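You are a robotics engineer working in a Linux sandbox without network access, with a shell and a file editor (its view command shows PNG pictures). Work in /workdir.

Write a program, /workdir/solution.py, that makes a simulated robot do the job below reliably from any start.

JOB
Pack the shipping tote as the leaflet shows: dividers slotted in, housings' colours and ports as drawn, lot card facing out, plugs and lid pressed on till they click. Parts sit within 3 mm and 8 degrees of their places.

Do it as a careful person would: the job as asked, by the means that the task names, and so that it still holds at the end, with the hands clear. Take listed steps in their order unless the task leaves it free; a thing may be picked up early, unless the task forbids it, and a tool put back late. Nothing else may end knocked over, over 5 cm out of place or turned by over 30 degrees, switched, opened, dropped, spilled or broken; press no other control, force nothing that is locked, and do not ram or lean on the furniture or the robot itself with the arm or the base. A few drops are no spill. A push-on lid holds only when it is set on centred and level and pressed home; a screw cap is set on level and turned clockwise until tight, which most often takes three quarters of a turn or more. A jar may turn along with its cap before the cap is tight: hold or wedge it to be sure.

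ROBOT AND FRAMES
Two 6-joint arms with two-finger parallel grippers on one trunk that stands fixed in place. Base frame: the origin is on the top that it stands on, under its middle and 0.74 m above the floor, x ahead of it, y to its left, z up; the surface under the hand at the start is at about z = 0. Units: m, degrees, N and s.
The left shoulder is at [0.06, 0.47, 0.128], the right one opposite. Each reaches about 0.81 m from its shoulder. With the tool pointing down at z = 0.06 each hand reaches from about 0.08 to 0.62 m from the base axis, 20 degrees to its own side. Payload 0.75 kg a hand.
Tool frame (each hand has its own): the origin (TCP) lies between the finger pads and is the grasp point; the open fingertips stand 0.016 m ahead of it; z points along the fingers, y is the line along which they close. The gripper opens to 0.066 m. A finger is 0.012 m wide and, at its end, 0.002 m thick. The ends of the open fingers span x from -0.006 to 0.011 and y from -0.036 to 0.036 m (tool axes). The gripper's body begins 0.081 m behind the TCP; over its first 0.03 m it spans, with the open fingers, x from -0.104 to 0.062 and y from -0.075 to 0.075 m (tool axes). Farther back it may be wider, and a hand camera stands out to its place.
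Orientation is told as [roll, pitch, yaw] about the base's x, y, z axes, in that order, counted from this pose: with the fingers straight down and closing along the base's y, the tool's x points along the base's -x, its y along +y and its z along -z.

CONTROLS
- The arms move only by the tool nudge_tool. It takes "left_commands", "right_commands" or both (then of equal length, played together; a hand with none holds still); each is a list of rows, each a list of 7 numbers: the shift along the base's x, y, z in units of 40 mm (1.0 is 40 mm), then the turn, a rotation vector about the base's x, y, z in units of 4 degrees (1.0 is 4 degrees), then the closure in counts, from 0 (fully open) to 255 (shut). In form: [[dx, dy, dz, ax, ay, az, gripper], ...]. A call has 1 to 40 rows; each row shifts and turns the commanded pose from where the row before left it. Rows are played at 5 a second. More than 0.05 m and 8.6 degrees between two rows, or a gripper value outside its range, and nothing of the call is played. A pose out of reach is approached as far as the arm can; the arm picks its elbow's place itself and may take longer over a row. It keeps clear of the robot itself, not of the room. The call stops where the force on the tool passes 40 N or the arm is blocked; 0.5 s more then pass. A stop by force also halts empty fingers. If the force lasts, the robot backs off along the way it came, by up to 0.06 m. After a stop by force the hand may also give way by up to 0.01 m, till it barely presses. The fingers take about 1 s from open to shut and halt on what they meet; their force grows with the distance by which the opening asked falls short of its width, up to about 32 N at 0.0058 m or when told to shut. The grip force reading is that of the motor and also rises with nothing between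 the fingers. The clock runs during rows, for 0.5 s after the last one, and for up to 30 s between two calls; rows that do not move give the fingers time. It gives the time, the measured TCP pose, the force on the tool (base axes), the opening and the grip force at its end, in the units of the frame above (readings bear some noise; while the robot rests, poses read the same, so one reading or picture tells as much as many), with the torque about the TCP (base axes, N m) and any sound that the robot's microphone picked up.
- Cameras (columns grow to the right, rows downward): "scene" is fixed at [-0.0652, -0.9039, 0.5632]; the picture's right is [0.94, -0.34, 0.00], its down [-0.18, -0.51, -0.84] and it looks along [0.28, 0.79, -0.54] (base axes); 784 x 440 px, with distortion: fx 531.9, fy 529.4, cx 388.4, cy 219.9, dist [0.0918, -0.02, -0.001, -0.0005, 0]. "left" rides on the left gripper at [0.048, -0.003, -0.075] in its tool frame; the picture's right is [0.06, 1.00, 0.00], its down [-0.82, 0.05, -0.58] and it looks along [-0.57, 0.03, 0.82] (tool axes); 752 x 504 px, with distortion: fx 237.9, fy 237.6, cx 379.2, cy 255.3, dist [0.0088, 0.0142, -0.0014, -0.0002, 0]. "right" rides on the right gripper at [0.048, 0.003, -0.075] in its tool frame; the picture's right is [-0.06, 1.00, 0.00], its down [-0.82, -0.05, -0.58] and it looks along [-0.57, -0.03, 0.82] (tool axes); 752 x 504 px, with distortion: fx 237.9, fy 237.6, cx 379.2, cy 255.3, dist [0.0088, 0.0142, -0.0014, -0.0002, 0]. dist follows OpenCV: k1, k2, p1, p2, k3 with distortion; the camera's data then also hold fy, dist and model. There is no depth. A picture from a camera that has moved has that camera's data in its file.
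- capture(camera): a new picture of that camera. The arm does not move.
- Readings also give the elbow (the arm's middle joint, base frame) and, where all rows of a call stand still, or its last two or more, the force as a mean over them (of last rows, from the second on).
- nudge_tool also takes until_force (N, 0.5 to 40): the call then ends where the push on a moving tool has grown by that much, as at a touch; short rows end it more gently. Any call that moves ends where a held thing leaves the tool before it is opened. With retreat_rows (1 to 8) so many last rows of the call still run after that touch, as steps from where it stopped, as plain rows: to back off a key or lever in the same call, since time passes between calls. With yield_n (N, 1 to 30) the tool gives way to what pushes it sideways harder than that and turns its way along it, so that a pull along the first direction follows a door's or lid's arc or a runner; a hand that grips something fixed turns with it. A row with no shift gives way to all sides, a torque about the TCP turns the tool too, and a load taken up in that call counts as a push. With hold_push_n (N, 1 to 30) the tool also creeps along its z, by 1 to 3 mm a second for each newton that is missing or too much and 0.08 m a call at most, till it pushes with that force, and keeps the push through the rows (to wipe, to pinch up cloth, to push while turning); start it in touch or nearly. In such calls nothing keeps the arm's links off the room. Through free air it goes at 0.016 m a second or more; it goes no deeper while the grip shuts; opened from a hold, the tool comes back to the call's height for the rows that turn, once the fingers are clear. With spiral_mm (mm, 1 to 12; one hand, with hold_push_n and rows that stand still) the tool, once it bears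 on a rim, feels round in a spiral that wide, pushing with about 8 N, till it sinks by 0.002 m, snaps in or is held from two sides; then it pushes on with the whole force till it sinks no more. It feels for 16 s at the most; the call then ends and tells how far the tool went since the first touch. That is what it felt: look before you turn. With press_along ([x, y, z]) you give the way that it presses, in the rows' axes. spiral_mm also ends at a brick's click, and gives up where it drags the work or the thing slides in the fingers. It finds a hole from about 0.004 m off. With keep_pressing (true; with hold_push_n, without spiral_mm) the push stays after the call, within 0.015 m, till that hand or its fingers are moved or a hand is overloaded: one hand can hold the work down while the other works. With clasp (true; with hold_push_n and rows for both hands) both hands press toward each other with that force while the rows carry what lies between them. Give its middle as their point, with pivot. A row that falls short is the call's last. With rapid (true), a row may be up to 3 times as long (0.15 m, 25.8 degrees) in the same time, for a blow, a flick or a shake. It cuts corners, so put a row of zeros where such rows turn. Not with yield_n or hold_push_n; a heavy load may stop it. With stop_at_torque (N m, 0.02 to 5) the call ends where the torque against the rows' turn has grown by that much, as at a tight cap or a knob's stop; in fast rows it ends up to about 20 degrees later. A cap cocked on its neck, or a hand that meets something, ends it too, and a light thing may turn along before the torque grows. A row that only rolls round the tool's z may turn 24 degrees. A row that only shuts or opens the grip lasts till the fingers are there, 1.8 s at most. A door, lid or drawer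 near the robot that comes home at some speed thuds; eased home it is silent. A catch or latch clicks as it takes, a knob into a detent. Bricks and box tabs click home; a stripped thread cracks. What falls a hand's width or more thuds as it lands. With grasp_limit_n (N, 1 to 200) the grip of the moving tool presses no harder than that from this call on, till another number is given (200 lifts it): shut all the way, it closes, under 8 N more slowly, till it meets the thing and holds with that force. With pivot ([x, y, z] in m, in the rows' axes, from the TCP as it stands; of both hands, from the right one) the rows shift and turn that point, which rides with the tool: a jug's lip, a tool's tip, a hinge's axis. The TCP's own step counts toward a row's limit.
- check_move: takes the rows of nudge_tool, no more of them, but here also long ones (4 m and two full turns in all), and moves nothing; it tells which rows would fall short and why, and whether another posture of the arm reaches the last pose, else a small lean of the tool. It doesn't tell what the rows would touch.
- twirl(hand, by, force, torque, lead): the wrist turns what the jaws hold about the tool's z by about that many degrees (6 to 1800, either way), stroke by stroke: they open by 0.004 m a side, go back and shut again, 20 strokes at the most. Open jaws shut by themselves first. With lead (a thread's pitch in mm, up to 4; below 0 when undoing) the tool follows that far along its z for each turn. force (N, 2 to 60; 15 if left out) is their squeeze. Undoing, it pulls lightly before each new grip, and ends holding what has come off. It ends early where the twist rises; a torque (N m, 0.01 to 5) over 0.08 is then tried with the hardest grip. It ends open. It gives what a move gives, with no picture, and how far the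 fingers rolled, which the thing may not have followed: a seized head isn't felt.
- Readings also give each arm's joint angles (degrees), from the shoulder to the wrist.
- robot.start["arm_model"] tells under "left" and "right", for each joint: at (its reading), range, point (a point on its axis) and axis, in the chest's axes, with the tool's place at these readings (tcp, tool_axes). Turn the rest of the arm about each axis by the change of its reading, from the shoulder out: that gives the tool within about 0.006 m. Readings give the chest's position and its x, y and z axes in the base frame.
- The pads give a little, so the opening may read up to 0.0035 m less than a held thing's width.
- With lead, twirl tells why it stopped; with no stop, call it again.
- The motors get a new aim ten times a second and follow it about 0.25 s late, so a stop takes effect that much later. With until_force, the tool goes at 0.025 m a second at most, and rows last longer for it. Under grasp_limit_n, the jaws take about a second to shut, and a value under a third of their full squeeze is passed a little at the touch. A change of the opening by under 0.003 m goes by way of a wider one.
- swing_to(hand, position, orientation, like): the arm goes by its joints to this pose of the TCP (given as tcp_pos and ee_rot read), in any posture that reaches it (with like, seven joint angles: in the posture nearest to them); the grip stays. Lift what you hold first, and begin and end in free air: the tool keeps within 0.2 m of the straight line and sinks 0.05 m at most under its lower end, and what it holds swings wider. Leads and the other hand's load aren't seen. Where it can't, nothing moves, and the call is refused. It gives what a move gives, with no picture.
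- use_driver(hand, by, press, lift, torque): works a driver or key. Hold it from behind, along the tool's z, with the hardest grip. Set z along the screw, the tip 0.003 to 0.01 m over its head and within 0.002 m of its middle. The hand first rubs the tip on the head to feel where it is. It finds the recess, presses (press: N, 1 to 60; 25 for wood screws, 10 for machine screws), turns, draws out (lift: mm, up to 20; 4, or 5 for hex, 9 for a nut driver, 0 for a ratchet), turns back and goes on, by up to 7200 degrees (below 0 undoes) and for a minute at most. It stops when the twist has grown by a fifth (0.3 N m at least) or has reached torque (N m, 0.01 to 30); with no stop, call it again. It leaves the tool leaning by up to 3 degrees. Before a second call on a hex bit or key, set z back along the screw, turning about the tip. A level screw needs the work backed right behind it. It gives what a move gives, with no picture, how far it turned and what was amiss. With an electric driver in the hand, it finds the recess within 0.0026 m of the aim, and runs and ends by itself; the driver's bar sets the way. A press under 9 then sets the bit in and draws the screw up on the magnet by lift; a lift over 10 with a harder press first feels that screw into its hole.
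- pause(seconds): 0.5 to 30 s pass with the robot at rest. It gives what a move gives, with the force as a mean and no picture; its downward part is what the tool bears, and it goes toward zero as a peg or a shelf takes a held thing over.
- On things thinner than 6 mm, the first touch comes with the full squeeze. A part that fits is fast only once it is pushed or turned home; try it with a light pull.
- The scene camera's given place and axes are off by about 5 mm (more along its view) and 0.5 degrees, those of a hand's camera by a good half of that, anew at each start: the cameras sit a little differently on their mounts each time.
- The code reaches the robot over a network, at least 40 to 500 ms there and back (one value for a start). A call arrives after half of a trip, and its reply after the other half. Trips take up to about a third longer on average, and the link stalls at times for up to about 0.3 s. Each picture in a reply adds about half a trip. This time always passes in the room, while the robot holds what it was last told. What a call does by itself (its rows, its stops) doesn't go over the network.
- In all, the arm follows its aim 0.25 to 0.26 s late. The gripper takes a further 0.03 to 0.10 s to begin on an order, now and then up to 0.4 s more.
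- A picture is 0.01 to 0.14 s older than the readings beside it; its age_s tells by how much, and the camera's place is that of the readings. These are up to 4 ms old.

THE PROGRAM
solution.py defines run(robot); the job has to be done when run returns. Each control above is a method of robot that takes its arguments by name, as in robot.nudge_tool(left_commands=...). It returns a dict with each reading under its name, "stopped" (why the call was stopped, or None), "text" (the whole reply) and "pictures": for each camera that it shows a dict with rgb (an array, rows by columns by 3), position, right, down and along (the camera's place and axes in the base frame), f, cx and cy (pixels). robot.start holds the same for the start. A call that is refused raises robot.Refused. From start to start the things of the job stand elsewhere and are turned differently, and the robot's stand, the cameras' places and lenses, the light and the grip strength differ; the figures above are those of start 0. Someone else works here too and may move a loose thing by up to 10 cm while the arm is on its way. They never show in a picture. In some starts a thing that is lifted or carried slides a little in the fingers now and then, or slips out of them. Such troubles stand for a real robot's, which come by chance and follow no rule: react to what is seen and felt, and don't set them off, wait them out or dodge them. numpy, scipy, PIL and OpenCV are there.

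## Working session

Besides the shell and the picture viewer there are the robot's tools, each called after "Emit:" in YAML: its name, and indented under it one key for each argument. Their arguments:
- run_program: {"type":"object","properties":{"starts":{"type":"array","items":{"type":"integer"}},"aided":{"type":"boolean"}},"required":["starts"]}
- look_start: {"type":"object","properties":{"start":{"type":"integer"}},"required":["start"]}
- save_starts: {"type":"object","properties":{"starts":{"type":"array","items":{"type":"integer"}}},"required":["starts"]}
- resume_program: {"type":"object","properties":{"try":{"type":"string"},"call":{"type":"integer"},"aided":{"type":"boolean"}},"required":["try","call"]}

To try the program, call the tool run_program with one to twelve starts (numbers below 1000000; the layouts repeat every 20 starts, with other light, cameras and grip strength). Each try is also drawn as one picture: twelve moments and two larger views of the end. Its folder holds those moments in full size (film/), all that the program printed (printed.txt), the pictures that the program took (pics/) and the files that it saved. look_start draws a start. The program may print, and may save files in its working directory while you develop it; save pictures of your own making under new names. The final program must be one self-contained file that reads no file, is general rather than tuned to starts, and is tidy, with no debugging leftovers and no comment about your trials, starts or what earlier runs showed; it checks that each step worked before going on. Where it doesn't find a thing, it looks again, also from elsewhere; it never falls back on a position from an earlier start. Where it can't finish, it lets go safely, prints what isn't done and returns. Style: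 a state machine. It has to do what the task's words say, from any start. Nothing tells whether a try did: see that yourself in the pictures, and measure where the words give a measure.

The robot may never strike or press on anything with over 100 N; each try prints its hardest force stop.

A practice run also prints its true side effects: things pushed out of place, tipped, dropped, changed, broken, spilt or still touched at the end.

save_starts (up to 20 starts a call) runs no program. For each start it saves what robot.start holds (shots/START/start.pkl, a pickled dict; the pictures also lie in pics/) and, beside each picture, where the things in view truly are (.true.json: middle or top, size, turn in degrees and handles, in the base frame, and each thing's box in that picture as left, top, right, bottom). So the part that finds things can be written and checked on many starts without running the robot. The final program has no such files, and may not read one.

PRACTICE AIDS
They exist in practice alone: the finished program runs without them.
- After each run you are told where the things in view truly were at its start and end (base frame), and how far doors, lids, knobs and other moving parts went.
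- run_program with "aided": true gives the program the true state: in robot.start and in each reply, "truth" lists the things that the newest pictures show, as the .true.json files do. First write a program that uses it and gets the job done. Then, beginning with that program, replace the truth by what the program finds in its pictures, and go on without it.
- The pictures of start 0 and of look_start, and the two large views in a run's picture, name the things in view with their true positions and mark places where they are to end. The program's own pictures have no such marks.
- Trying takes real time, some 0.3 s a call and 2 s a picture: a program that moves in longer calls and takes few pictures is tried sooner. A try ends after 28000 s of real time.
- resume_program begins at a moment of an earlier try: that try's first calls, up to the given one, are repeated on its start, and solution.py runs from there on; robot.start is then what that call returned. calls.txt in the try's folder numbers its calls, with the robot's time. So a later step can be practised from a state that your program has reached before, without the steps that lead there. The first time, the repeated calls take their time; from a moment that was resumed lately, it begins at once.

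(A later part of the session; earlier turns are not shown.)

```bash
cd /workdir && cat src/88_handler.py
```

```text
# ------------------------------------------------------------------ handling

@dataclass(eq=False)
class Place:
    """A part's pose in the tote, how far above that it first may touch, and its push.

    A divider passes the rim turned by its skew, which gives both its ends room. A housing
    goes in with a lean away from the wall, which gives the finger room; it is a plug's carrier.
    """
    shape: Shape
    pose: np.ndarray
    entry: float
    push: float
    clicks: bool = False
    skew: float = 0.0
    lean: float = 0.0
    carrier: "Place" = None

    def target(self, tote):
        return tote @ self.pose @ turn_x(self.lean)


PURPLE_ROW, ORANGE_ROW = (
    [Place(shape, shift(x, side * 0.033, 0.004), 0.005, 3, lean=side * 2.5 * DEG)
     for x in (-0.076, 0.0, 0.076)] for shape, side in ((PURPLE_HOUSING, 1), (ORANGE_HOUSING, -1)))
STEPS = (
    [Place(LONG_DIVIDER, shift(z=0.009), 0.032, 6, skew=14 * DEG)],
    [Place(SHORT_DIVIDER, standing(x, 0, 90 * DEG, 0.009), 0.032, 6, skew=22 * DEG)
     for x in (-0.038, 0.038)],
    PURPLE_ROW,
    ORANGE_ROW,
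    [Place(PLUG, carrier.pose @ shift(*PORT - PLUG_STEM * UP), 0.006, 13, clicks=True, carrier=carrier)
     for carrier in PURPLE_ROW + ORANGE_ROW],
    [Place(CARD, shift(0, -0.0802, 0.008), 0.012, 4)],
    [Place(LID, shift(z=0.043), 0.007, 22, clicks=True)],
)


def squared(pose, grip):
    """A part's pose in tool axes, once the pads have centred and squared it."""
    between = pose @ grip.frame
    axis = between[:3, 1] * np.sign(between[1, 1])
    return shift(y=-between[1, 3]) @ turned_about(pose, between[:3, 3], np.cross(axis, (0, 1, 0)))


def nearest_alike(shape, pose, wanted):
    return min(shape.alike(pose), key=lambda alike: length(difference(alike, wanted)[3:]))


class Handler:
    """Picks parts up, carries them and sets them in, measuring before each touch."""

    def __init__(self, scene, planner):
        self.scene, self.planner = scene, planner

    def measure(self, arm, view, part, mm):
        """Fits a loose part anew; tells if it is still there, and turned as it was."""
        inside = inverse(self.scene.tote) @ part.pose
        if self.scene.in_tote(part) and self.scene.track_tote(arm, view):
            part.pose = self.scene.tote @ inside
            # A plug in a gap shows too little of itself, so the tote tells where it is.
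            if part.shape is PLUG and self.scene.in_tote(part, 0) and part.middle[2] < 0.026:
                return view.share((part.corners + part.middle) / 2, RED) > 0.1
        settled = part.corners[:, 2].min() < 3 * MM and abs(part.pose[2, :3]).max() > 0.995
        lean = 0.3 if settled else 3
        doubt = (on_table(part.pose, mm, mm, 0.5 if settled or part.upright else 1.5, lean)
                 + self.scene.calibration.doubt(arm.name, arm.q, part.pose))
        screens = [solid for solid in self.scene.obstacles(but=part)
                   if nearby([solid], part.middle, 0.1)]
        fit = resting_match(view, part, doubt, screens)
        shown = contrast(view, Thing(part.shape, fit.pose))
        marked = shown is None or shown > (FAINT if part.shape.twins == 1 else -FAINT)
        if marked and (fit.good() or fit.good(0.42, 36)):
            part.pose = fit.pose
            return True
        self.scene.lose(part)
        self.scene.notice(view)
        return False

    def measure_held(self, arm, viewer, view):
        """Fits a held part, which may have slid in the fingers; tells if it fits."""
        held, into = arm.held.within(arm.tool), adjoint(inverse(arm.held.pose) @ shift(*FINGERTIP))
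        doubt = arm.held.doubt + into @ spread(0.15, 0.2) @ into.T
        if viewer is not arm:
            doubt = doubt + spread(0.6, 0.3)
        edge_on = held.shape.colour & WHITE and abs(apply(inverse(held.pose), view.eye)[1]) < 0.02
        unseen = np.array([1, 0, 1, 0, 1, 0]) * (0.99 if edge_on else 0)
        screens = self.scene.tote_solids() + self.scene.screens(viewer, loads=False)
        fit = match(view, held, doubt * np.outer(1 - unseen, 1 - unseen), screens, search=False)
        if not (fit.good(0.9) or edge_on):
            slid = doubt + into @ spread((6, 0.3, 4), (0.5, 10, 0.5)) @ into.T
            other = best_match(view, held, slid, screens)
            fit = other if other.share + other.weakest > fit.share + fit.weakest + 0.25 else fit
        if fit.good():
            arm.held.pose = inverse(arm.tool) @ fit.pose
            arm.held.doubt = fit.covariance + doubt * np.outer(unseen, unseen)
        return fit.good()

    def measure_packed(self, view, thing, mm=1.0, degrees=1.5):
        """Fits a part in the tote anew; tells if it fits."""
        screens = [] if thing.shape is LID else self.scene.tote_solids(but=thing)
        others = [arm.held.within(arm.tool) for arm in self.scene.arms if arm.held]
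        others += filter(self.scene.in_tote, self.scene.loose)
        screens += [solid for other in others for solid in other.solids]
        fit = resting_match(view, thing.within(self.scene.tote), spread(mm, degrees), screens)
        if fit.good():
            thing.pose = inverse(self.scene.tote) @ fit.pose
        return fit.good()

    def room(self, pose, width, part=None):
        near = nearby(self.scene.obstacles(but=part), pose[:3, 3], 0.15)
        return room_for_fingers(pose, width, near)

    def opening(self, pose, width, least, part=None):
        """As wide as there is room for at a pose, up to 8 mm on either side of a part."""
        return min(width + 2 * np.clip(self.room(pose, width, part), least, 8 * MM), WIDEST)

    def take(self, arm, part, grip):
        """Shuts the fingers on a part; tells if they hold it."""
        in_hand = squared(inverse(arm.tool) @ part.pose, grip)
        opened = arm.asked_opening
        arm.grip(0)
        nips = part.shape.nips
        widths = [nip.width for nip in nips] if any(grip is nip for nip in nips) else [grip.width]
        if not max(min(widths) - 0.004, min(widths) / 4) < arm.opening < max(widths) + 0.002:
            arm.mishaps.append(arm.q)
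            arm.grip(opened)
            return False
        into = adjoint(inverse(in_hand) @ shift(*FINGERTIP))
        doubt = into @ spread((1 + part.shape.body.half[0] * 10, 0.5, 0.7), (1, 1.5, 1)) @ into.T
        arm.held = Load(part.shape, in_hand, doubt=doubt, width=arm.opening)
        return True

    def hover(self, arm, pose, height=HOVER):
        if not self.planner.travel(arm, raised(pose, height)):
            arm.mishaps.append(arm.posture(pose))
            raise Trouble(f"there is no way for the {arm.name} hand")

    def reach(self, part, leg):
        """Takes the fingers down to a part; gives the view from above, or None if they fail.

        Into the tote they go along their own length, which keeps their tips off the walls.
        """
        arm, width, tight = leg.arm, leg.grip.width, self.scene.in_tote(part)

        def goal(back=0.0):
            pose = part.levelled @ leg.grasp
            return pose @ shift(z=-1.3 * back) if tight else raised(pose, back)

        part.pose = leg.source
        self.hover(arm, goal())
        view = self.scene.look(arm)
        if not self.measure(arm, view, part, 3):
            return None
        if length(difference(part.pose, leg.source)[:3]) > 0.012:
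            return None
        least = (1.8 if tight else 3) * MM
        arm.asked_opening = width if leg.slides else self.opening(goal(), width, least, part)
        arm.move(goal(0.024))
        if not self.measure(arm, self.scene.look(arm), part, 1):
            return None
        if arm.force[2] > 10 or self.room(goal(), width, part) < -MM:
            arm.mishaps.append(arm.q)
            return None
        arm.settle(goal(0.02), across=1.2 * MM, height=6 * MM, tries=3)
        for back in (0.009, 0.0) if tight else (0.0,):
            arm.move(goal(back), 0.04)
            arm.settle(goal(back), FINGERTIP, across=(1 if tight else 1.5) * MM, height=MM, tries=3)
        if leg.slides or part.flat:
            arm.touch_down(4 * MM)
            arm.bear(1.5, 2 * MM)
        else:
            arm.touch_down(arm.tool[2, 3] - goal()[2, 3] - 0.5 * MM)
        return view

    def pick(self, part, leg):
        """Grips a part and lifts it; tells if it has it, and nothing else with it."""
        arm, before = leg.arm, self.reach(part, leg)
        if not (before and self.take(arm, part, leg.grip)):
            return False
        self.scene.forget(part)
        leg.source = part.pose
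        if leg.in_place:
            return True
        if part.on_edge:
            # A plate that leans would jam in its slot, so its top is first brought over its foot.
            overhang = np.clip(part.pose[2, 1], -0.14, 0.14) * (leg.grip.frame[2, 3] - 5 * MM)
            arm.settle(shift(*overhang * part.pose[:3, 1]) @ part.levelled @ leg.grasp, FINGERTIP,
                       across=1.5 * MM, height=3 * MM, tries=3)
        gripped = arm.tool
        arm.move(raised(gripped, HOVER), 0.08)
        if part.on_edge and (arm.burdened or wood_has_moved(before, self.scene.look(arm))):
            arm.move(gripped, 0.04)
            self.release(arm)
            self.scene.remember(part)
        return bool(arm.held)

    def drag(self, part, leg):
        if self.reach(part, leg):
            leg.arm.wipe(leg.target[:3, 3] - leg.source[:3, 3], 2.5)
            part.pose = leg.arm.tool @ inverse(leg.grasp)

    def hand_over(self, leg):
        """Holds a part out, and has the other hand take it."""
        giver, taker, grasp = leg.arm, leg.taker.arm, leg.taker.grasp

        def goal(back):
            return giver.tool @ giver.held.pose @ grasp @ shift(z=-back)

        if not self.planner.travel(giver, leg.target @ leg.grasp):
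            raise Trouble("there is no way to the other hand")
        self.measure_held(giver, giver, self.scene.look(giver))
        if not self.planner.travel(taker, goal(0.06), alone=False):
            raise Trouble("the other hand cannot get at the part")
        giver.held.doubt = giver.held.doubt + spread(2, 0.7)
        taker.asked_opening = leg.taker.grip.width + 0.016
        for back in (0.03, 0.0):
            if not self.measure_held(giver, taker, self.scene.look(taker)):
                giver.grip(0)
            taker.move(goal(back), 0.04)
            taker.settle(goal(back), across=1.2 * MM, height=1.2 * MM, tries=4)
        if not self.take(taker, giver.held.within(giver.tool), leg.taker.grip):
            taker.move(goal(0.06))
            raise Trouble("the other hand did not get hold of the part")
        giver.held = None
        giver.grip(giver.opening + 0.016)
        giver.move(giver.tool @ shift(z=-0.06))

    def observe(self, arm, target):
        """Brings the other hand to where it sees a held part from the side; tells if it could."""
        height, slants = 0.075, ((35, 0.25), (35, 0.3), (25, 0.35))
        if arm.held.shape is LID:
            height, slants = 0.005, ((41, 0.32), (35, 0.36), (28, 0.4))
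        viewer, subject = self.scene.other(arm), np.r_[target[:2, 3], height]
        azimuths = bearing(viewer, subject) + np.array([0, 20, -20, 40, -40, 60, -60]) * DEG
        poses = [viewpoint(subject, azimuth, elevation * DEG, distance)
                 for (elevation, distance), azimuth in product(slants, azimuths)
                 if abs(np.sin(azimuth - heading(target))) > 0.5]
        return self.planner.view_from(viewer, poses, alone=False, room=0.03)

    def read_card(self, arm):
        """Turns a held card until the other hand sees its print, and then back."""
        viewer, straight = self.scene.other(arm), arm.q
        for turns in range(3):
            view = self.scene.look(viewer)
            if self.measure_held(arm, viewer, view):
                card = faced([view], arm.held.within(arm.tool))
                arm.held.pose = inverse(arm.tool) @ card.pose
                if (contrast(view, card) or 0) > PLAIN:
                    if not turns or self.planner.go(arm, straight):
                        return
            self.planner.present(arm, view.eye)
        raise Trouble("the lot card's print cannot be made out")

    def sight(self, arm, viewers, place):
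        """Measures the tote and the held part in the same pictures; tells if the tote is seen."""
        seen = []
        for viewer in viewers:
            view = self.scene.look(viewer)
            hidden = viewer is arm and place.shape is LID
            tracked = len(viewers) == 1 if hidden else self.scene.follow_tote(viewer, view)
            if place.carrier:
                housing = self.scene.filled[place.carrier]
                self.measure_packed(view, housing, (0.7, 0.7, 0.2), (0.3, 0.3, 1))
                # The port mirrors the plug's red, which would spoil the plug's outline.
                view.cover(apply(self.scene.tote @ housing.pose, PORT + 5 * MM * compass(12)), 2)
            seen.append((tracked, self.measure_held(arm, viewer, view)))
        tote_seen, part_seen = np.any(seen, axis=0)
        if not part_seen:
            arm.grip(0)
        return tote_seen

    def goal(self, leg, place):
        """The tool's pose when the held part is seated."""
        target = place.target(self.scene.tote)
        if place.carrier:
            housing = self.scene.filled[place.carrier].within(self.scene.tote)
            target[:2, 3] = apply(housing.pose, PORT)[:2]
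        target = nearest_alike(place.shape, target, leg.target)
        if length(difference(target, leg.target)[:3]) > 0.02:
            raise Trouble("the tote has moved")
        return self.holding(leg, target)

    @staticmethod
    def holding(leg, pose):
        """The tool's pose when the held part has this one."""
        if length(as_step(leg.arm.held.pose @ leg.grasp)[3:]) > 9 * DEG:
            raise Trouble(f"the {leg.shape.name} has turned in the fingers")
        return pose @ inverse(leg.arm.held.pose)

    def insert(self, leg, place):
        """Lines the held part up over its place, seats it and lets go."""
        arm, viewers = leg.arm, [leg.arm]
        if leg.in_place:
            if not place.clicks:
                arm.settle(self.goal(leg, place), FINGERTIP, height=3 * MM)
            if not place.clicks or self.snap(arm, place, 2 * MM, feel=True):
                return self.release(arm)
            arm.move(raised(arm.tool, HOVER), 0.08)
        self.hover(arm, self.goal(leg, place), HOVER + 0.01)
        if place.shape.colour & (WHITE | BLUE) and self.observe(arm, leg.target):
            viewers.insert(0, self.scene.other(arm))
            if place.shape is CARD:
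                self.read_card(arm)
        for attempt in range(4):
            if not self.sight(arm, viewers, place):
                arm.mishaps.append(arm.q)
                raise Trouble("the tote is not where it was")
            lift = place.entry + (0.016 if place.skew else 0.007)
            arm.move(raised(self.goal(leg, place), lift), 0.06)
            if self.sight(arm, viewers, place) or attempt:
                if place.skew:
                    self.pass_rim(arm, raised(self.goal(leg, place), place.entry), place.skew)
                    self.sight(arm, viewers, place)
                if self.seat(arm, self.goal(leg, place), place, feel=attempt > 1):
                    return self.release(arm)
            arm.move(raised(self.goal(leg, place), HOVER), 0.06)
        raise Trouble(f"the {place.shape.name} does not go in")

    def pass_rim(self, arm, goal, skew):
        """Takes a divider, turned aside, down between the walls to just above a pose."""
        foot = arm.held.pose[:3, 3]
        self.scene.calibration.tote_touched()
        arm.settle(arm.undipped(raised(goal, 0.007), 0.007), foot, 1.2 * MM, 2.5 * MM)
        straight = arm.q[5]
        arm.roll_to(self.planner.freer_roll(arm, skew))
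        for aim in (5.5, 7, 7):
            height = -arm.miss(goal, foot)[2]
            if height > 7.5 * MM:
                arm.dip(max(height - aim * MM, MM))
        arm.roll_to(straight)

    def seat(self, arm, goal, place, feel):
        """Dips the part into its place, feeling round if asked to; tells if it is home."""
        foot, clicks = arm.held.pose[:3, 3], arm.clicks

        def height():
            return -arm.miss(goal, foot)[2]

        def home():
            return height() < 0.4 * place.entry and length(arm.miss(goal, foot)[:2]) < 6 * MM

        def entered():
            return height() < place.entry - 2.5 * MM

        def blocked():
            return arm.touches if place.skew or place.clicks else arm.force[2] > 6

        self.scene.calibration.tote_touched()
        arm.settle(arm.undipped(raised(goal, place.entry), 3.5 * MM), foot, twist=0.5 * DEG)
        for _ in range(3):
            if not (entered() or blocked()):
                arm.dip(min(height() - place.entry + 3.5 * MM, 6 * MM))
        if place.clicks:
            return arm.clicks > clicks or self.snap(arm, place, height(), feel)
        if place.lean and (entered() or not blocked()):
            arm.push(place.push, foot, height())
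        elif entered() and not (place.skew and blocked()):
            arm.press(place.push, height())
        if feel and not (place.skew or home()):
            arm.press(6, height(), spiral_mm=3)
        return home()

    @staticmethod
    def snap(arm, place, depth, feel):
        """Pushes a part down, if need be harder or feeling round; tells if it clicked."""
        clicks = arm.clicks
        for newtons in (place.push, place.push + 8):
            if arm.clicks == clicks:
                arm.push(newtons, arm.held.pose[:3, 3], depth)
        if feel and arm.clicks == clicks:
            arm.press(place.push + 2, depth, spiral_mm=3)
        return arm.clicks > clicks

    def unburden(self, arm):
        """Lowers and lets go of a part that has brought the tote up with it."""
        for _ in range(12):
            if arm.moment < 0.5 * arm.FRICTION:
                arm.dip(6 * MM)
        self.release(arm)

    def abandon(self, arm):
        """Lowers a part, wherever it is, until it rests on something, and lets go."""
        for _ in range(8):
            if not arm.touches:
                height = arm.held.within(arm.tool).corners[:, 2].min()
                arm.bear(3, min(height, 0.07))
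        self.release(arm)

    def release(self, arm):
        least, arm.held = (1.6 if arm.held.shape is CARD else 3) * MM, None
        arm.grip(self.opening(arm.tool, arm.opening, least))
        arm.move(raised(arm.tool, HOVER), 0.08)

    def set_down(self, leg):
        """Stands the held part on the table, and gives it as it stands there."""
        arm = leg.arm
        self.hover(arm, self.holding(leg, leg.target))
        self.measure_held(arm, arm, self.scene.look(arm))
        goal, foot = self.holding(leg, leg.target), arm.held.pose[:3, 3]
        arm.move(raised(goal, 0.005), 0.06)
        for _ in range(4):
            height = -arm.miss(goal, foot)[2]
            if height > 0.7 * MM:
                arm.dip(height)
        part = arm.held.within(arm.tool)
        self.release(arm)
        self.scene.remember(part)
        return part
```

```bash
cd /workdir && cat src/90_packer.py src/85_surveyor.py
```

```text
# ------------------------------------------------------------------- packing

class State(Enum):
    PREPARE = auto()
    CHOOSE = auto()
    PICK = auto()
    DRAG = auto()
    REVIEW = auto()
    CARRY = auto()
    HAND_OVER = auto()
    INSERT = auto()
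    SET_DOWN = auto()
    CHECK = auto()
    INSPECT = auto()
    RECOVER = auto()
    LEAVE = auto()
    DONE = auto()


class Packer:
    """The state machine. Each state is a method that returns the next state."""
    PATIENCE = 20

    def __init__(self, robot):
        self.scene = Scene(robot)
        self.planner = Planner(self.scene)
        self.surveyor = Surveyor(self.scene, self.planner)
        self.handler = Handler(self.scene, self.planner)
        self.prepared = self.inspected = False
        self.part = self.place = self.leg = None
        self.attempts = self.most = 0

    def run(self):
        state = State.PREPARE
        while state is not State.DONE:
            try:
                state = getattr(self, state.name.lower())()
            except Trouble as trouble:
                print(f"{state.name.lower()}: {trouble}")
                self.attempts += 1
                if state is not State.LEAVE and self.attempts < self.PATIENCE:
                    state = State.RECOVER
                else:
                    state = State.LEAVE if self.attempts < self.PATIENCE + 4 else State.DONE
        missing = [place.shape.name for place in chain(*STEPS) if place not in self.scene.filled]
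        print("Not done: " + ", ".join(missing) if missing else "The tote is packed.")

    @property
    def target(self):
        return self.place.target(self.scene.tote)

    def prepare(self):
        self.surveyor.place_cameras()
        self.surveyor.find_leaflet()
        self.surveyor.find_tote()
        self.surveyor.calibrate_arms()
        self.surveyor.survey()
        self.prepared = True
        return State.CHOOSE

    def due(self):
        """The empty places of the first step that is not done."""
        steps = ([place for place in step if place not in self.scene.filled] for step in STEPS)
        return next(filter(None, steps), [])

    def choose(self):
        """Takes the easiest part and place of those that are due."""
        places = self.due()
        if not places or self.attempts >= self.PATIENCE:
            return State.LEAVE
        shape = places[0].shape
        if shape is LID and not self.inspected:
            return State.INSPECT
        if not self.surveyor.search(shape):
            print(f"No {shape.name} is to be found.")
            return State.LEAVE
        options = []
        for part in self.surveyor.known(shape):
            picks = self.planner.picks(part, 15 if part.upright else 5)
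            for place in places:
                leg = self.planner.onto(part, picks, place.target(self.scene.tote))
                ease = (not leg.in_place, leg.cost) if leg else (True, np.inf)
                in_the_way = self.scene.in_tote(part) and self.attempts < self.PATIENCE / 2
                options.append(((not in_the_way, *ease), part, picks, place))
        options.sort(key=lambda option: option[0])
        self.attempts += 1
        first = [option for option in options if option[0][0] == options[0][0][0]]
        for _, self.part, picks, self.place in first:
            self.leg = self.planner.plan(self.part, picks, self.target)
            if self.leg:
                return State.PICK
        _, self.part, _, self.place = options[0]
        self.leg = self.planner.fish_out(self.part) or self.planner.drag(self.part)
        if self.leg is None:
            return State.REVIEW
        return State.DRAG if self.leg.slides else State.PICK

    def drag(self):
        self.handler.drag(self.part, self.leg)
        return State.REVIEW

    def review(self):
        """Looks closely at a part that could not be taken, and at the tote if that is near."""
        for arm in self.scene.arms:
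            self.planner.withdraw(arm)
        if self.scene.in_tote(self.part):
            self.scene.calibration.tote_touched()
            self.surveyor.find_tote()
        self.surveyor.examine_anew(self.part.shape, self.part.middle)
        return State.CHOOSE

    def onward(self):
        if self.leg.final:
            return State.INSERT
        return State.HAND_OVER if self.leg.taker else State.SET_DOWN

    def pick(self):
        if self.handler.pick(self.part, self.leg):
            return self.onward()
        self.planner.withdraw(self.leg.arm)
        plain = self.part.upright and not self.scene.in_tote(self.part)
        return State.CHOOSE if plain else State.REVIEW

    def hold(self):
        """A leg that begins with the grasp in which the part is held now."""
        leg = self.leg if self.leg.arm.held else self.leg.taker
        held = leg.arm.held.pose
        return Leg(leg.arm, leg.shape, leg.grip, inverse(held), 0.0, leg.arm.tool @ held)

    def carry(self):
        """Plans anew for a part that is in the hand."""
        leg = (self.place in self.due() and self.planner.plan(self.part, [self.hold()], self.target)
               or self.planner.put_aside(self.part, self.hold()))
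        if leg is None:
            return State.LEAVE
        self.leg = leg
        return self.onward()

    def hand_over(self):
        self.handler.hand_over(self.leg)
        return State.CARRY

    def insert(self):
        self.handler.insert(self.leg, self.place)
        return State.CHECK

    def set_down(self):
        fished = self.scene.in_tote(self.part, 0)
        self.part = self.handler.set_down(self.leg)
        return State.REVIEW if fished else State.CHOOSE

    def sits(self, place, view):
        """Whether a picture shows a part in its place."""
        thing, room = Thing(place.shape, place.pose), (4 if place.carrier else 2.7) * MM
        if not self.handler.measure_packed(view, thing):
            return False
        off = thing.corners - Thing(place.shape, place.pose).corners
        if length(off.mean(0)) > room or length(off).max() > 1.5 * room:
            return False
        self.scene.filled[place] = thing
        return True

    def verify(self, places, views=()):
        """Looks at packed parts, if need be from all sides; seeks those that are not in place."""
        doubtful = list(places)
        for place in places:
            spot = apply(self.scene.tote, place.pose[:3, 3])
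            views = chain(views, self.surveyor.views_round(spot))
            while place in doubtful and (sight := next(views, None)):
                if self.scene.follow_tote(*sight):
                    doubtful = [other for other in doubtful if not self.sits(other, sight[1])]
            views = ()
        for place in doubtful:
            if place.carrier not in doubtful:
                print(f"The {place.shape.name} is not in its place.")
                del self.scene.filled[place]
                if place.shape is CARD:
                    # It may only lean in its holder, so it is first sought there.
                    self.scene.remember(Thing(CARD, place.target(self.scene.tote)))
                else:
                    self.surveyor.examine_tote(place.shape)
        return not doubtful

    def check(self):
        arm, place = self.leg.arm, self.place
        self.scene.filled[place] = Thing(place.shape, place.pose)
        arm.grip(WIDEST)
        places = [place] + [place.carrier] * bool(place.carrier)
        if self.verify(places, [(arm, self.scene.look(arm))]) and len(self.scene.filled) > self.most:
            self.most, self.attempts = len(self.scene.filled), 0
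        return State.CHOOSE

    def inspect(self):
        """Looks over all that is packed, before the lid hides it."""
        self.inspected = self.verify(list(self.scene.filled))
        return State.CHOOSE

    def recover(self):
        """Frees the hands and finds out what they hold and where things are now."""
        dropped = [arm.held.within(arm.tool) for arm in self.scene.arms if arm.lost_load]
        for arm in self.scene.arms:
            if arm.lost_load:
                arm.held = None
                arm.grip(0)
            elif arm.held and arm.burdened:
                self.handler.unburden(arm)
            self.planner.withdraw(arm)
        if not self.prepared:
            return State.PREPARE
        self.scene.calibration.tote_touched()
        self.surveyor.find_tote()
        for thing in dropped:
            self.scene.lose(thing)
            if not self.surveyor.examine(thing.shape, thing.middle, 0.13):
                self.surveyor.examine_tote(thing.shape)
        if not any(arm.held for arm in self.scene.arms):
            return State.CHOOSE
        if self.place.carrier in self.scene.filled:
            self.verify([self.place.carrier])
        return State.CARRY

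    def leave(self):
        """Lets go of whatever is held and takes both hands clear."""
        for arm in self.scene.arms:
            leg = arm.held and self.planner.put_aside(self.part, self.hold())
            if leg and self.attempts < self.PATIENCE + 2:
                self.handler.set_down(leg)
            elif arm.held:
                self.handler.abandon(arm)
            self.planner.withdraw(arm)
        for arm in self.scene.arms:
            self.planner.park(arm)
        return State.DONE


def run(robot):
    Packer(robot).run()


# ----------------------------------------------------------------- surveying

class Surveyor:
    """Takes the hand cameras round the table to find things."""
    SPOTS = ((0.1, -0.24), (0.27, -0.36), (0.45, -0.38), (0.36, -0.14),
             (0.16, 0.05), (0.42, 0.08), (0.25, 0.33), (0.48, 0.38))

    def __init__(self, scene, planner):
        self.scene, self.planner = scene, planner

    def place_cameras(self):
        """Draws the hands back and finds where the cameras sit on them."""
        for arm in reversed(self.scene.arms):
            arm.move(shift(0.27 - arm.tool[0, 3], 0, max(0.24 - arm.tool[2, 3], 0)) @ arm.tool, 0.2)
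            for lean, y in ((25, 0.38), (35, 0.3), (10, 0.45), (0, 0.25)):
                pose = standing(0.3, y * np.sign(arm.shoulder[1]), 0, 0.22) @ turn_y(lean * DEG)
                arm.follow([arm.posture(pose @ DOWNWARD)])
                if self.scene.calibrate_camera(arm):
                    break

    def find_leaflet(self):
        arm, guess = self.scene.arms[0], standing(0.5, -0.04) @ LEAFLET_LEAN
        for y, elevation in ((0.0, 42), (0.08, 55), (-0.05, 50)):
            pose = viewpoint((0.52, y, 0.06), -8 * DEG, elevation * DEG, 0.38)
            if self.planner.view_from(arm, [pose]):
                doubt = self.scene.calibration.doubt(arm.name, arm.q, guess)
                leaflet = leaflet_in(self.scene.look(arm), guess, doubt)
                if leaflet:
                    self.scene.leaflet = leaflet
                    return
        raise Trouble("the leaflet's stand is not in sight")

    def nearer_first(self, spot):
        return sorted(self.scene.arms, key=lambda arm: length(arm.shoulder[:2] - spot[:2]))

    def views_of(self, spot, elevations=(80, 70, 60, 50), turn=0.0, distance=0.33):
        """A picture of a spot from each hand that can get one, the free or nearer one first."""
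        for arm in sorted(self.nearer_first(spot), key=lambda arm: bool(arm.held)):
            poses = [viewpoint((*spot[:2], 0), azimuth + turn, elevation * DEG, distance)
                     for elevation in elevations for azimuth in (0, bearing(arm, spot))]
            if self.planner.view_from(arm, poses):
                yield arm, self.scene.look(arm)

    def views_round(self, spot):
        yield from self.views_of(spot, distance=0.22)
        yield from self.views_of(spot, (60, 50, 68), distance=0.22)
        yield from self.views_of(spot, (40, 30), distance=0.3)

    def find_tote(self):
        spots = [(0.28, 0.05), (0.35, 0.04), (0.2, 0.05), (0.28, -0.06), (0.28, 0.16)]
        known = self.scene.tote is not None
        for elevations, spot in product(((85, 75, 65, 55), (50, 40)),
                                        [self.scene.tote[:2, 3]] + spots if known else spots):
            for arm, view in self.views_of(spot, elevations, distance=0.36):
                if known and self.scene.follow_tote(arm, view) or self.scene.find_tote(arm, view):
                    return
        raise Trouble("the tote is not in sight")

    def calibrate_arms(self):
        """Each hand looks at the tote from several sides, to learn its arm's errors."""
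        looks = ((0, 70, 0.3), (0, 62, 0.19), (35, 80, 0.23), (-40, 75, 0.21), (80, 85, 0.19),
                 (0, 45, 0.27), (25, 50, 0.25), (-25, 50, 0.25), (0, 55, 0.36), (0, 35, 0.3))
        for arm in self.scene.arms:
            learnt = 0
            for turn, elevation, distance in looks:
                middle = apply(self.scene.tote, (0, 0, 0.04))
                azimuth = bearing(arm, middle) + turn * DEG * np.sign(arm.shoulder[1])
                pose = viewpoint(middle, azimuth, elevation * DEG, distance)
                if learnt < 5 and self.planner.view_from(arm, [pose], room=0.03):
                    learnt += self.scene.track_tote(arm, self.scene.look(arm), least=0.75)
            if learnt < 3:
                raise Trouble("the tote is not where it was")
            if arm is self.scene.arms[0]:
                self.find_leaflet()

    def look_at(self, spot, **angles):
        for arm, view in islice(self.views_of(spot, **angles), 1):
            self.scene.track_tote(arm, view, least=0.8)
            self.scene.notice_wood(view)
            self.scene.notice(view)

    def survey(self):
        for spot in self.SPOTS:
            self.look_at(spot)

    def known(self, shape):
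        return [thing for thing in self.scene.loose if thing.shape is shape and not thing.unsure]

    def _leads(self, shape):
        """Where something was seen that might be a part of this shape, the likeliest first."""
        last = self.scene.lost_at.get(shape, self.scene.tote[:3, 3])
        spots = [spot for shapes, spot in self.scene.leads if shape in shapes
                 and all(thing.distance(spot) > 0.015 for thing in self.scene.loose)]
        return ([thing.middle for thing in self.scene.loose if thing.shape is shape]
                + sorted(spots, key=lambda spot: length(spot - last)))

    def examine(self, shape, spot, radius):
        """Seeks a part that lies anyhow near a spot, from three sides; tells if it is there."""
        views, sightings = [], []
        distance = 0.2 + shape.body.half[0] / 2
        for turn, elevation in ((0, 85), (50, 62), (-50, 62), (0, 55), (0, 72), (90, 70), (-90, 70)):
            angles = (elevation,), turn * DEG, distance + 0.05 * (not sightings)
            for arm, view in islice(self.views_of(spot, *angles), int(len(sightings) < 3)):
                self.scene.track_tote(arm, view, least=0.8)
                rest = self.scene.unexplained(view, shape.colour)
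                pixels = rest.patch_near(shape.colour, spot, radius)
                if pixels is not None:
                    views.append(view)
                    sightings.append((rest, pixels))
                    spot, radius = view.locate(pixels.mean(0), 0.025)[0], 0.045
        thing = posed(shape, sightings, self.scene.obstacles()) if len(sightings) > 1 else None
        if thing is not None:
            self.scene.remember(faced(views, thing))
        return thing is not None

    def read_mark(self, thing):
        """Looks at an unsure thing from either side, to see which way its mark faces."""
        sides = [np.arctan2(*(sign * thing.pose[1::-1, 1])) for sign in (1, -1)]
        for side, arm in product(sides, self.nearer_first(thing.middle)):
            poses = [viewpoint(thing.middle, side + turn * DEG, elevation * DEG, 0.2)
                     for elevation in (55, 65) for turn in (0, 30, -30)]
            if thing.unsure and self.planner.view_from(arm, poses):
                view = self.scene.look(arm)
                fit = best_match(view, thing, on_table(thing.pose, 3, 3), self.scene.wood_solids())
                if fit.good(0.7):
                    thing = faced([view], Thing(thing.shape, fit.pose))
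                    self.scene.remember(thing)

    def examine_anew(self, shape, spot):
        for thing in list(self.scene.loose):
            if thing.shape is shape and thing.distance(spot) < 5 * MM:
                self.scene.lose(thing)
        self.examine(shape, spot, 0.05)

    def examine_tote(self, shape):
        return self.examine(shape, self.scene.tote[:3, 3], 0.15)

    def search(self, shape):
        """Follows up leads and goes over the table, from ever new angles, till it finds a part."""
        def look(spot):
            self.look_at(spot, **angles)
            for thing in [thing for thing in self.scene.loose if thing.shape is shape]:
                if not self.known(shape):
                    self.read_mark(thing)

        rounds = ((4, {"distance": 0.26 + shape.body.half[0] / 2}),
                  (8, {"elevations": (55, 65, 45), "distance": 0.24}),
                  (16, {"elevations": (65, 75, 55), "turn": 40 * DEG, "distance": 0.28}))
        for most, angles in rounds:
            self._visit(shape, look, islice(self._new_leads(shape), most))
            self._visit(shape, lambda spot: self.examine_anew(shape, spot),
                        islice(self._new_leads(shape), most // 2))
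            self._visit(shape, look, self.SPOTS)
        if not self.known(shape):
            self.examine_tote(shape)
        return bool(self.known(shape))

    def _new_leads(self, shape):
        """Each time the likeliest lead that is not near an earlier one."""
        seen = []
        while spots := [spot for spot in self._leads(shape)
                        if all(length((old - spot)[:2]) > 0.04 for old in seen)]:
            seen.append(spots[0])
            yield spots[0]

    def _visit(self, shape, look, spots):
        for spot in spots:
            if not self.known(shape):
                look(spot)
```

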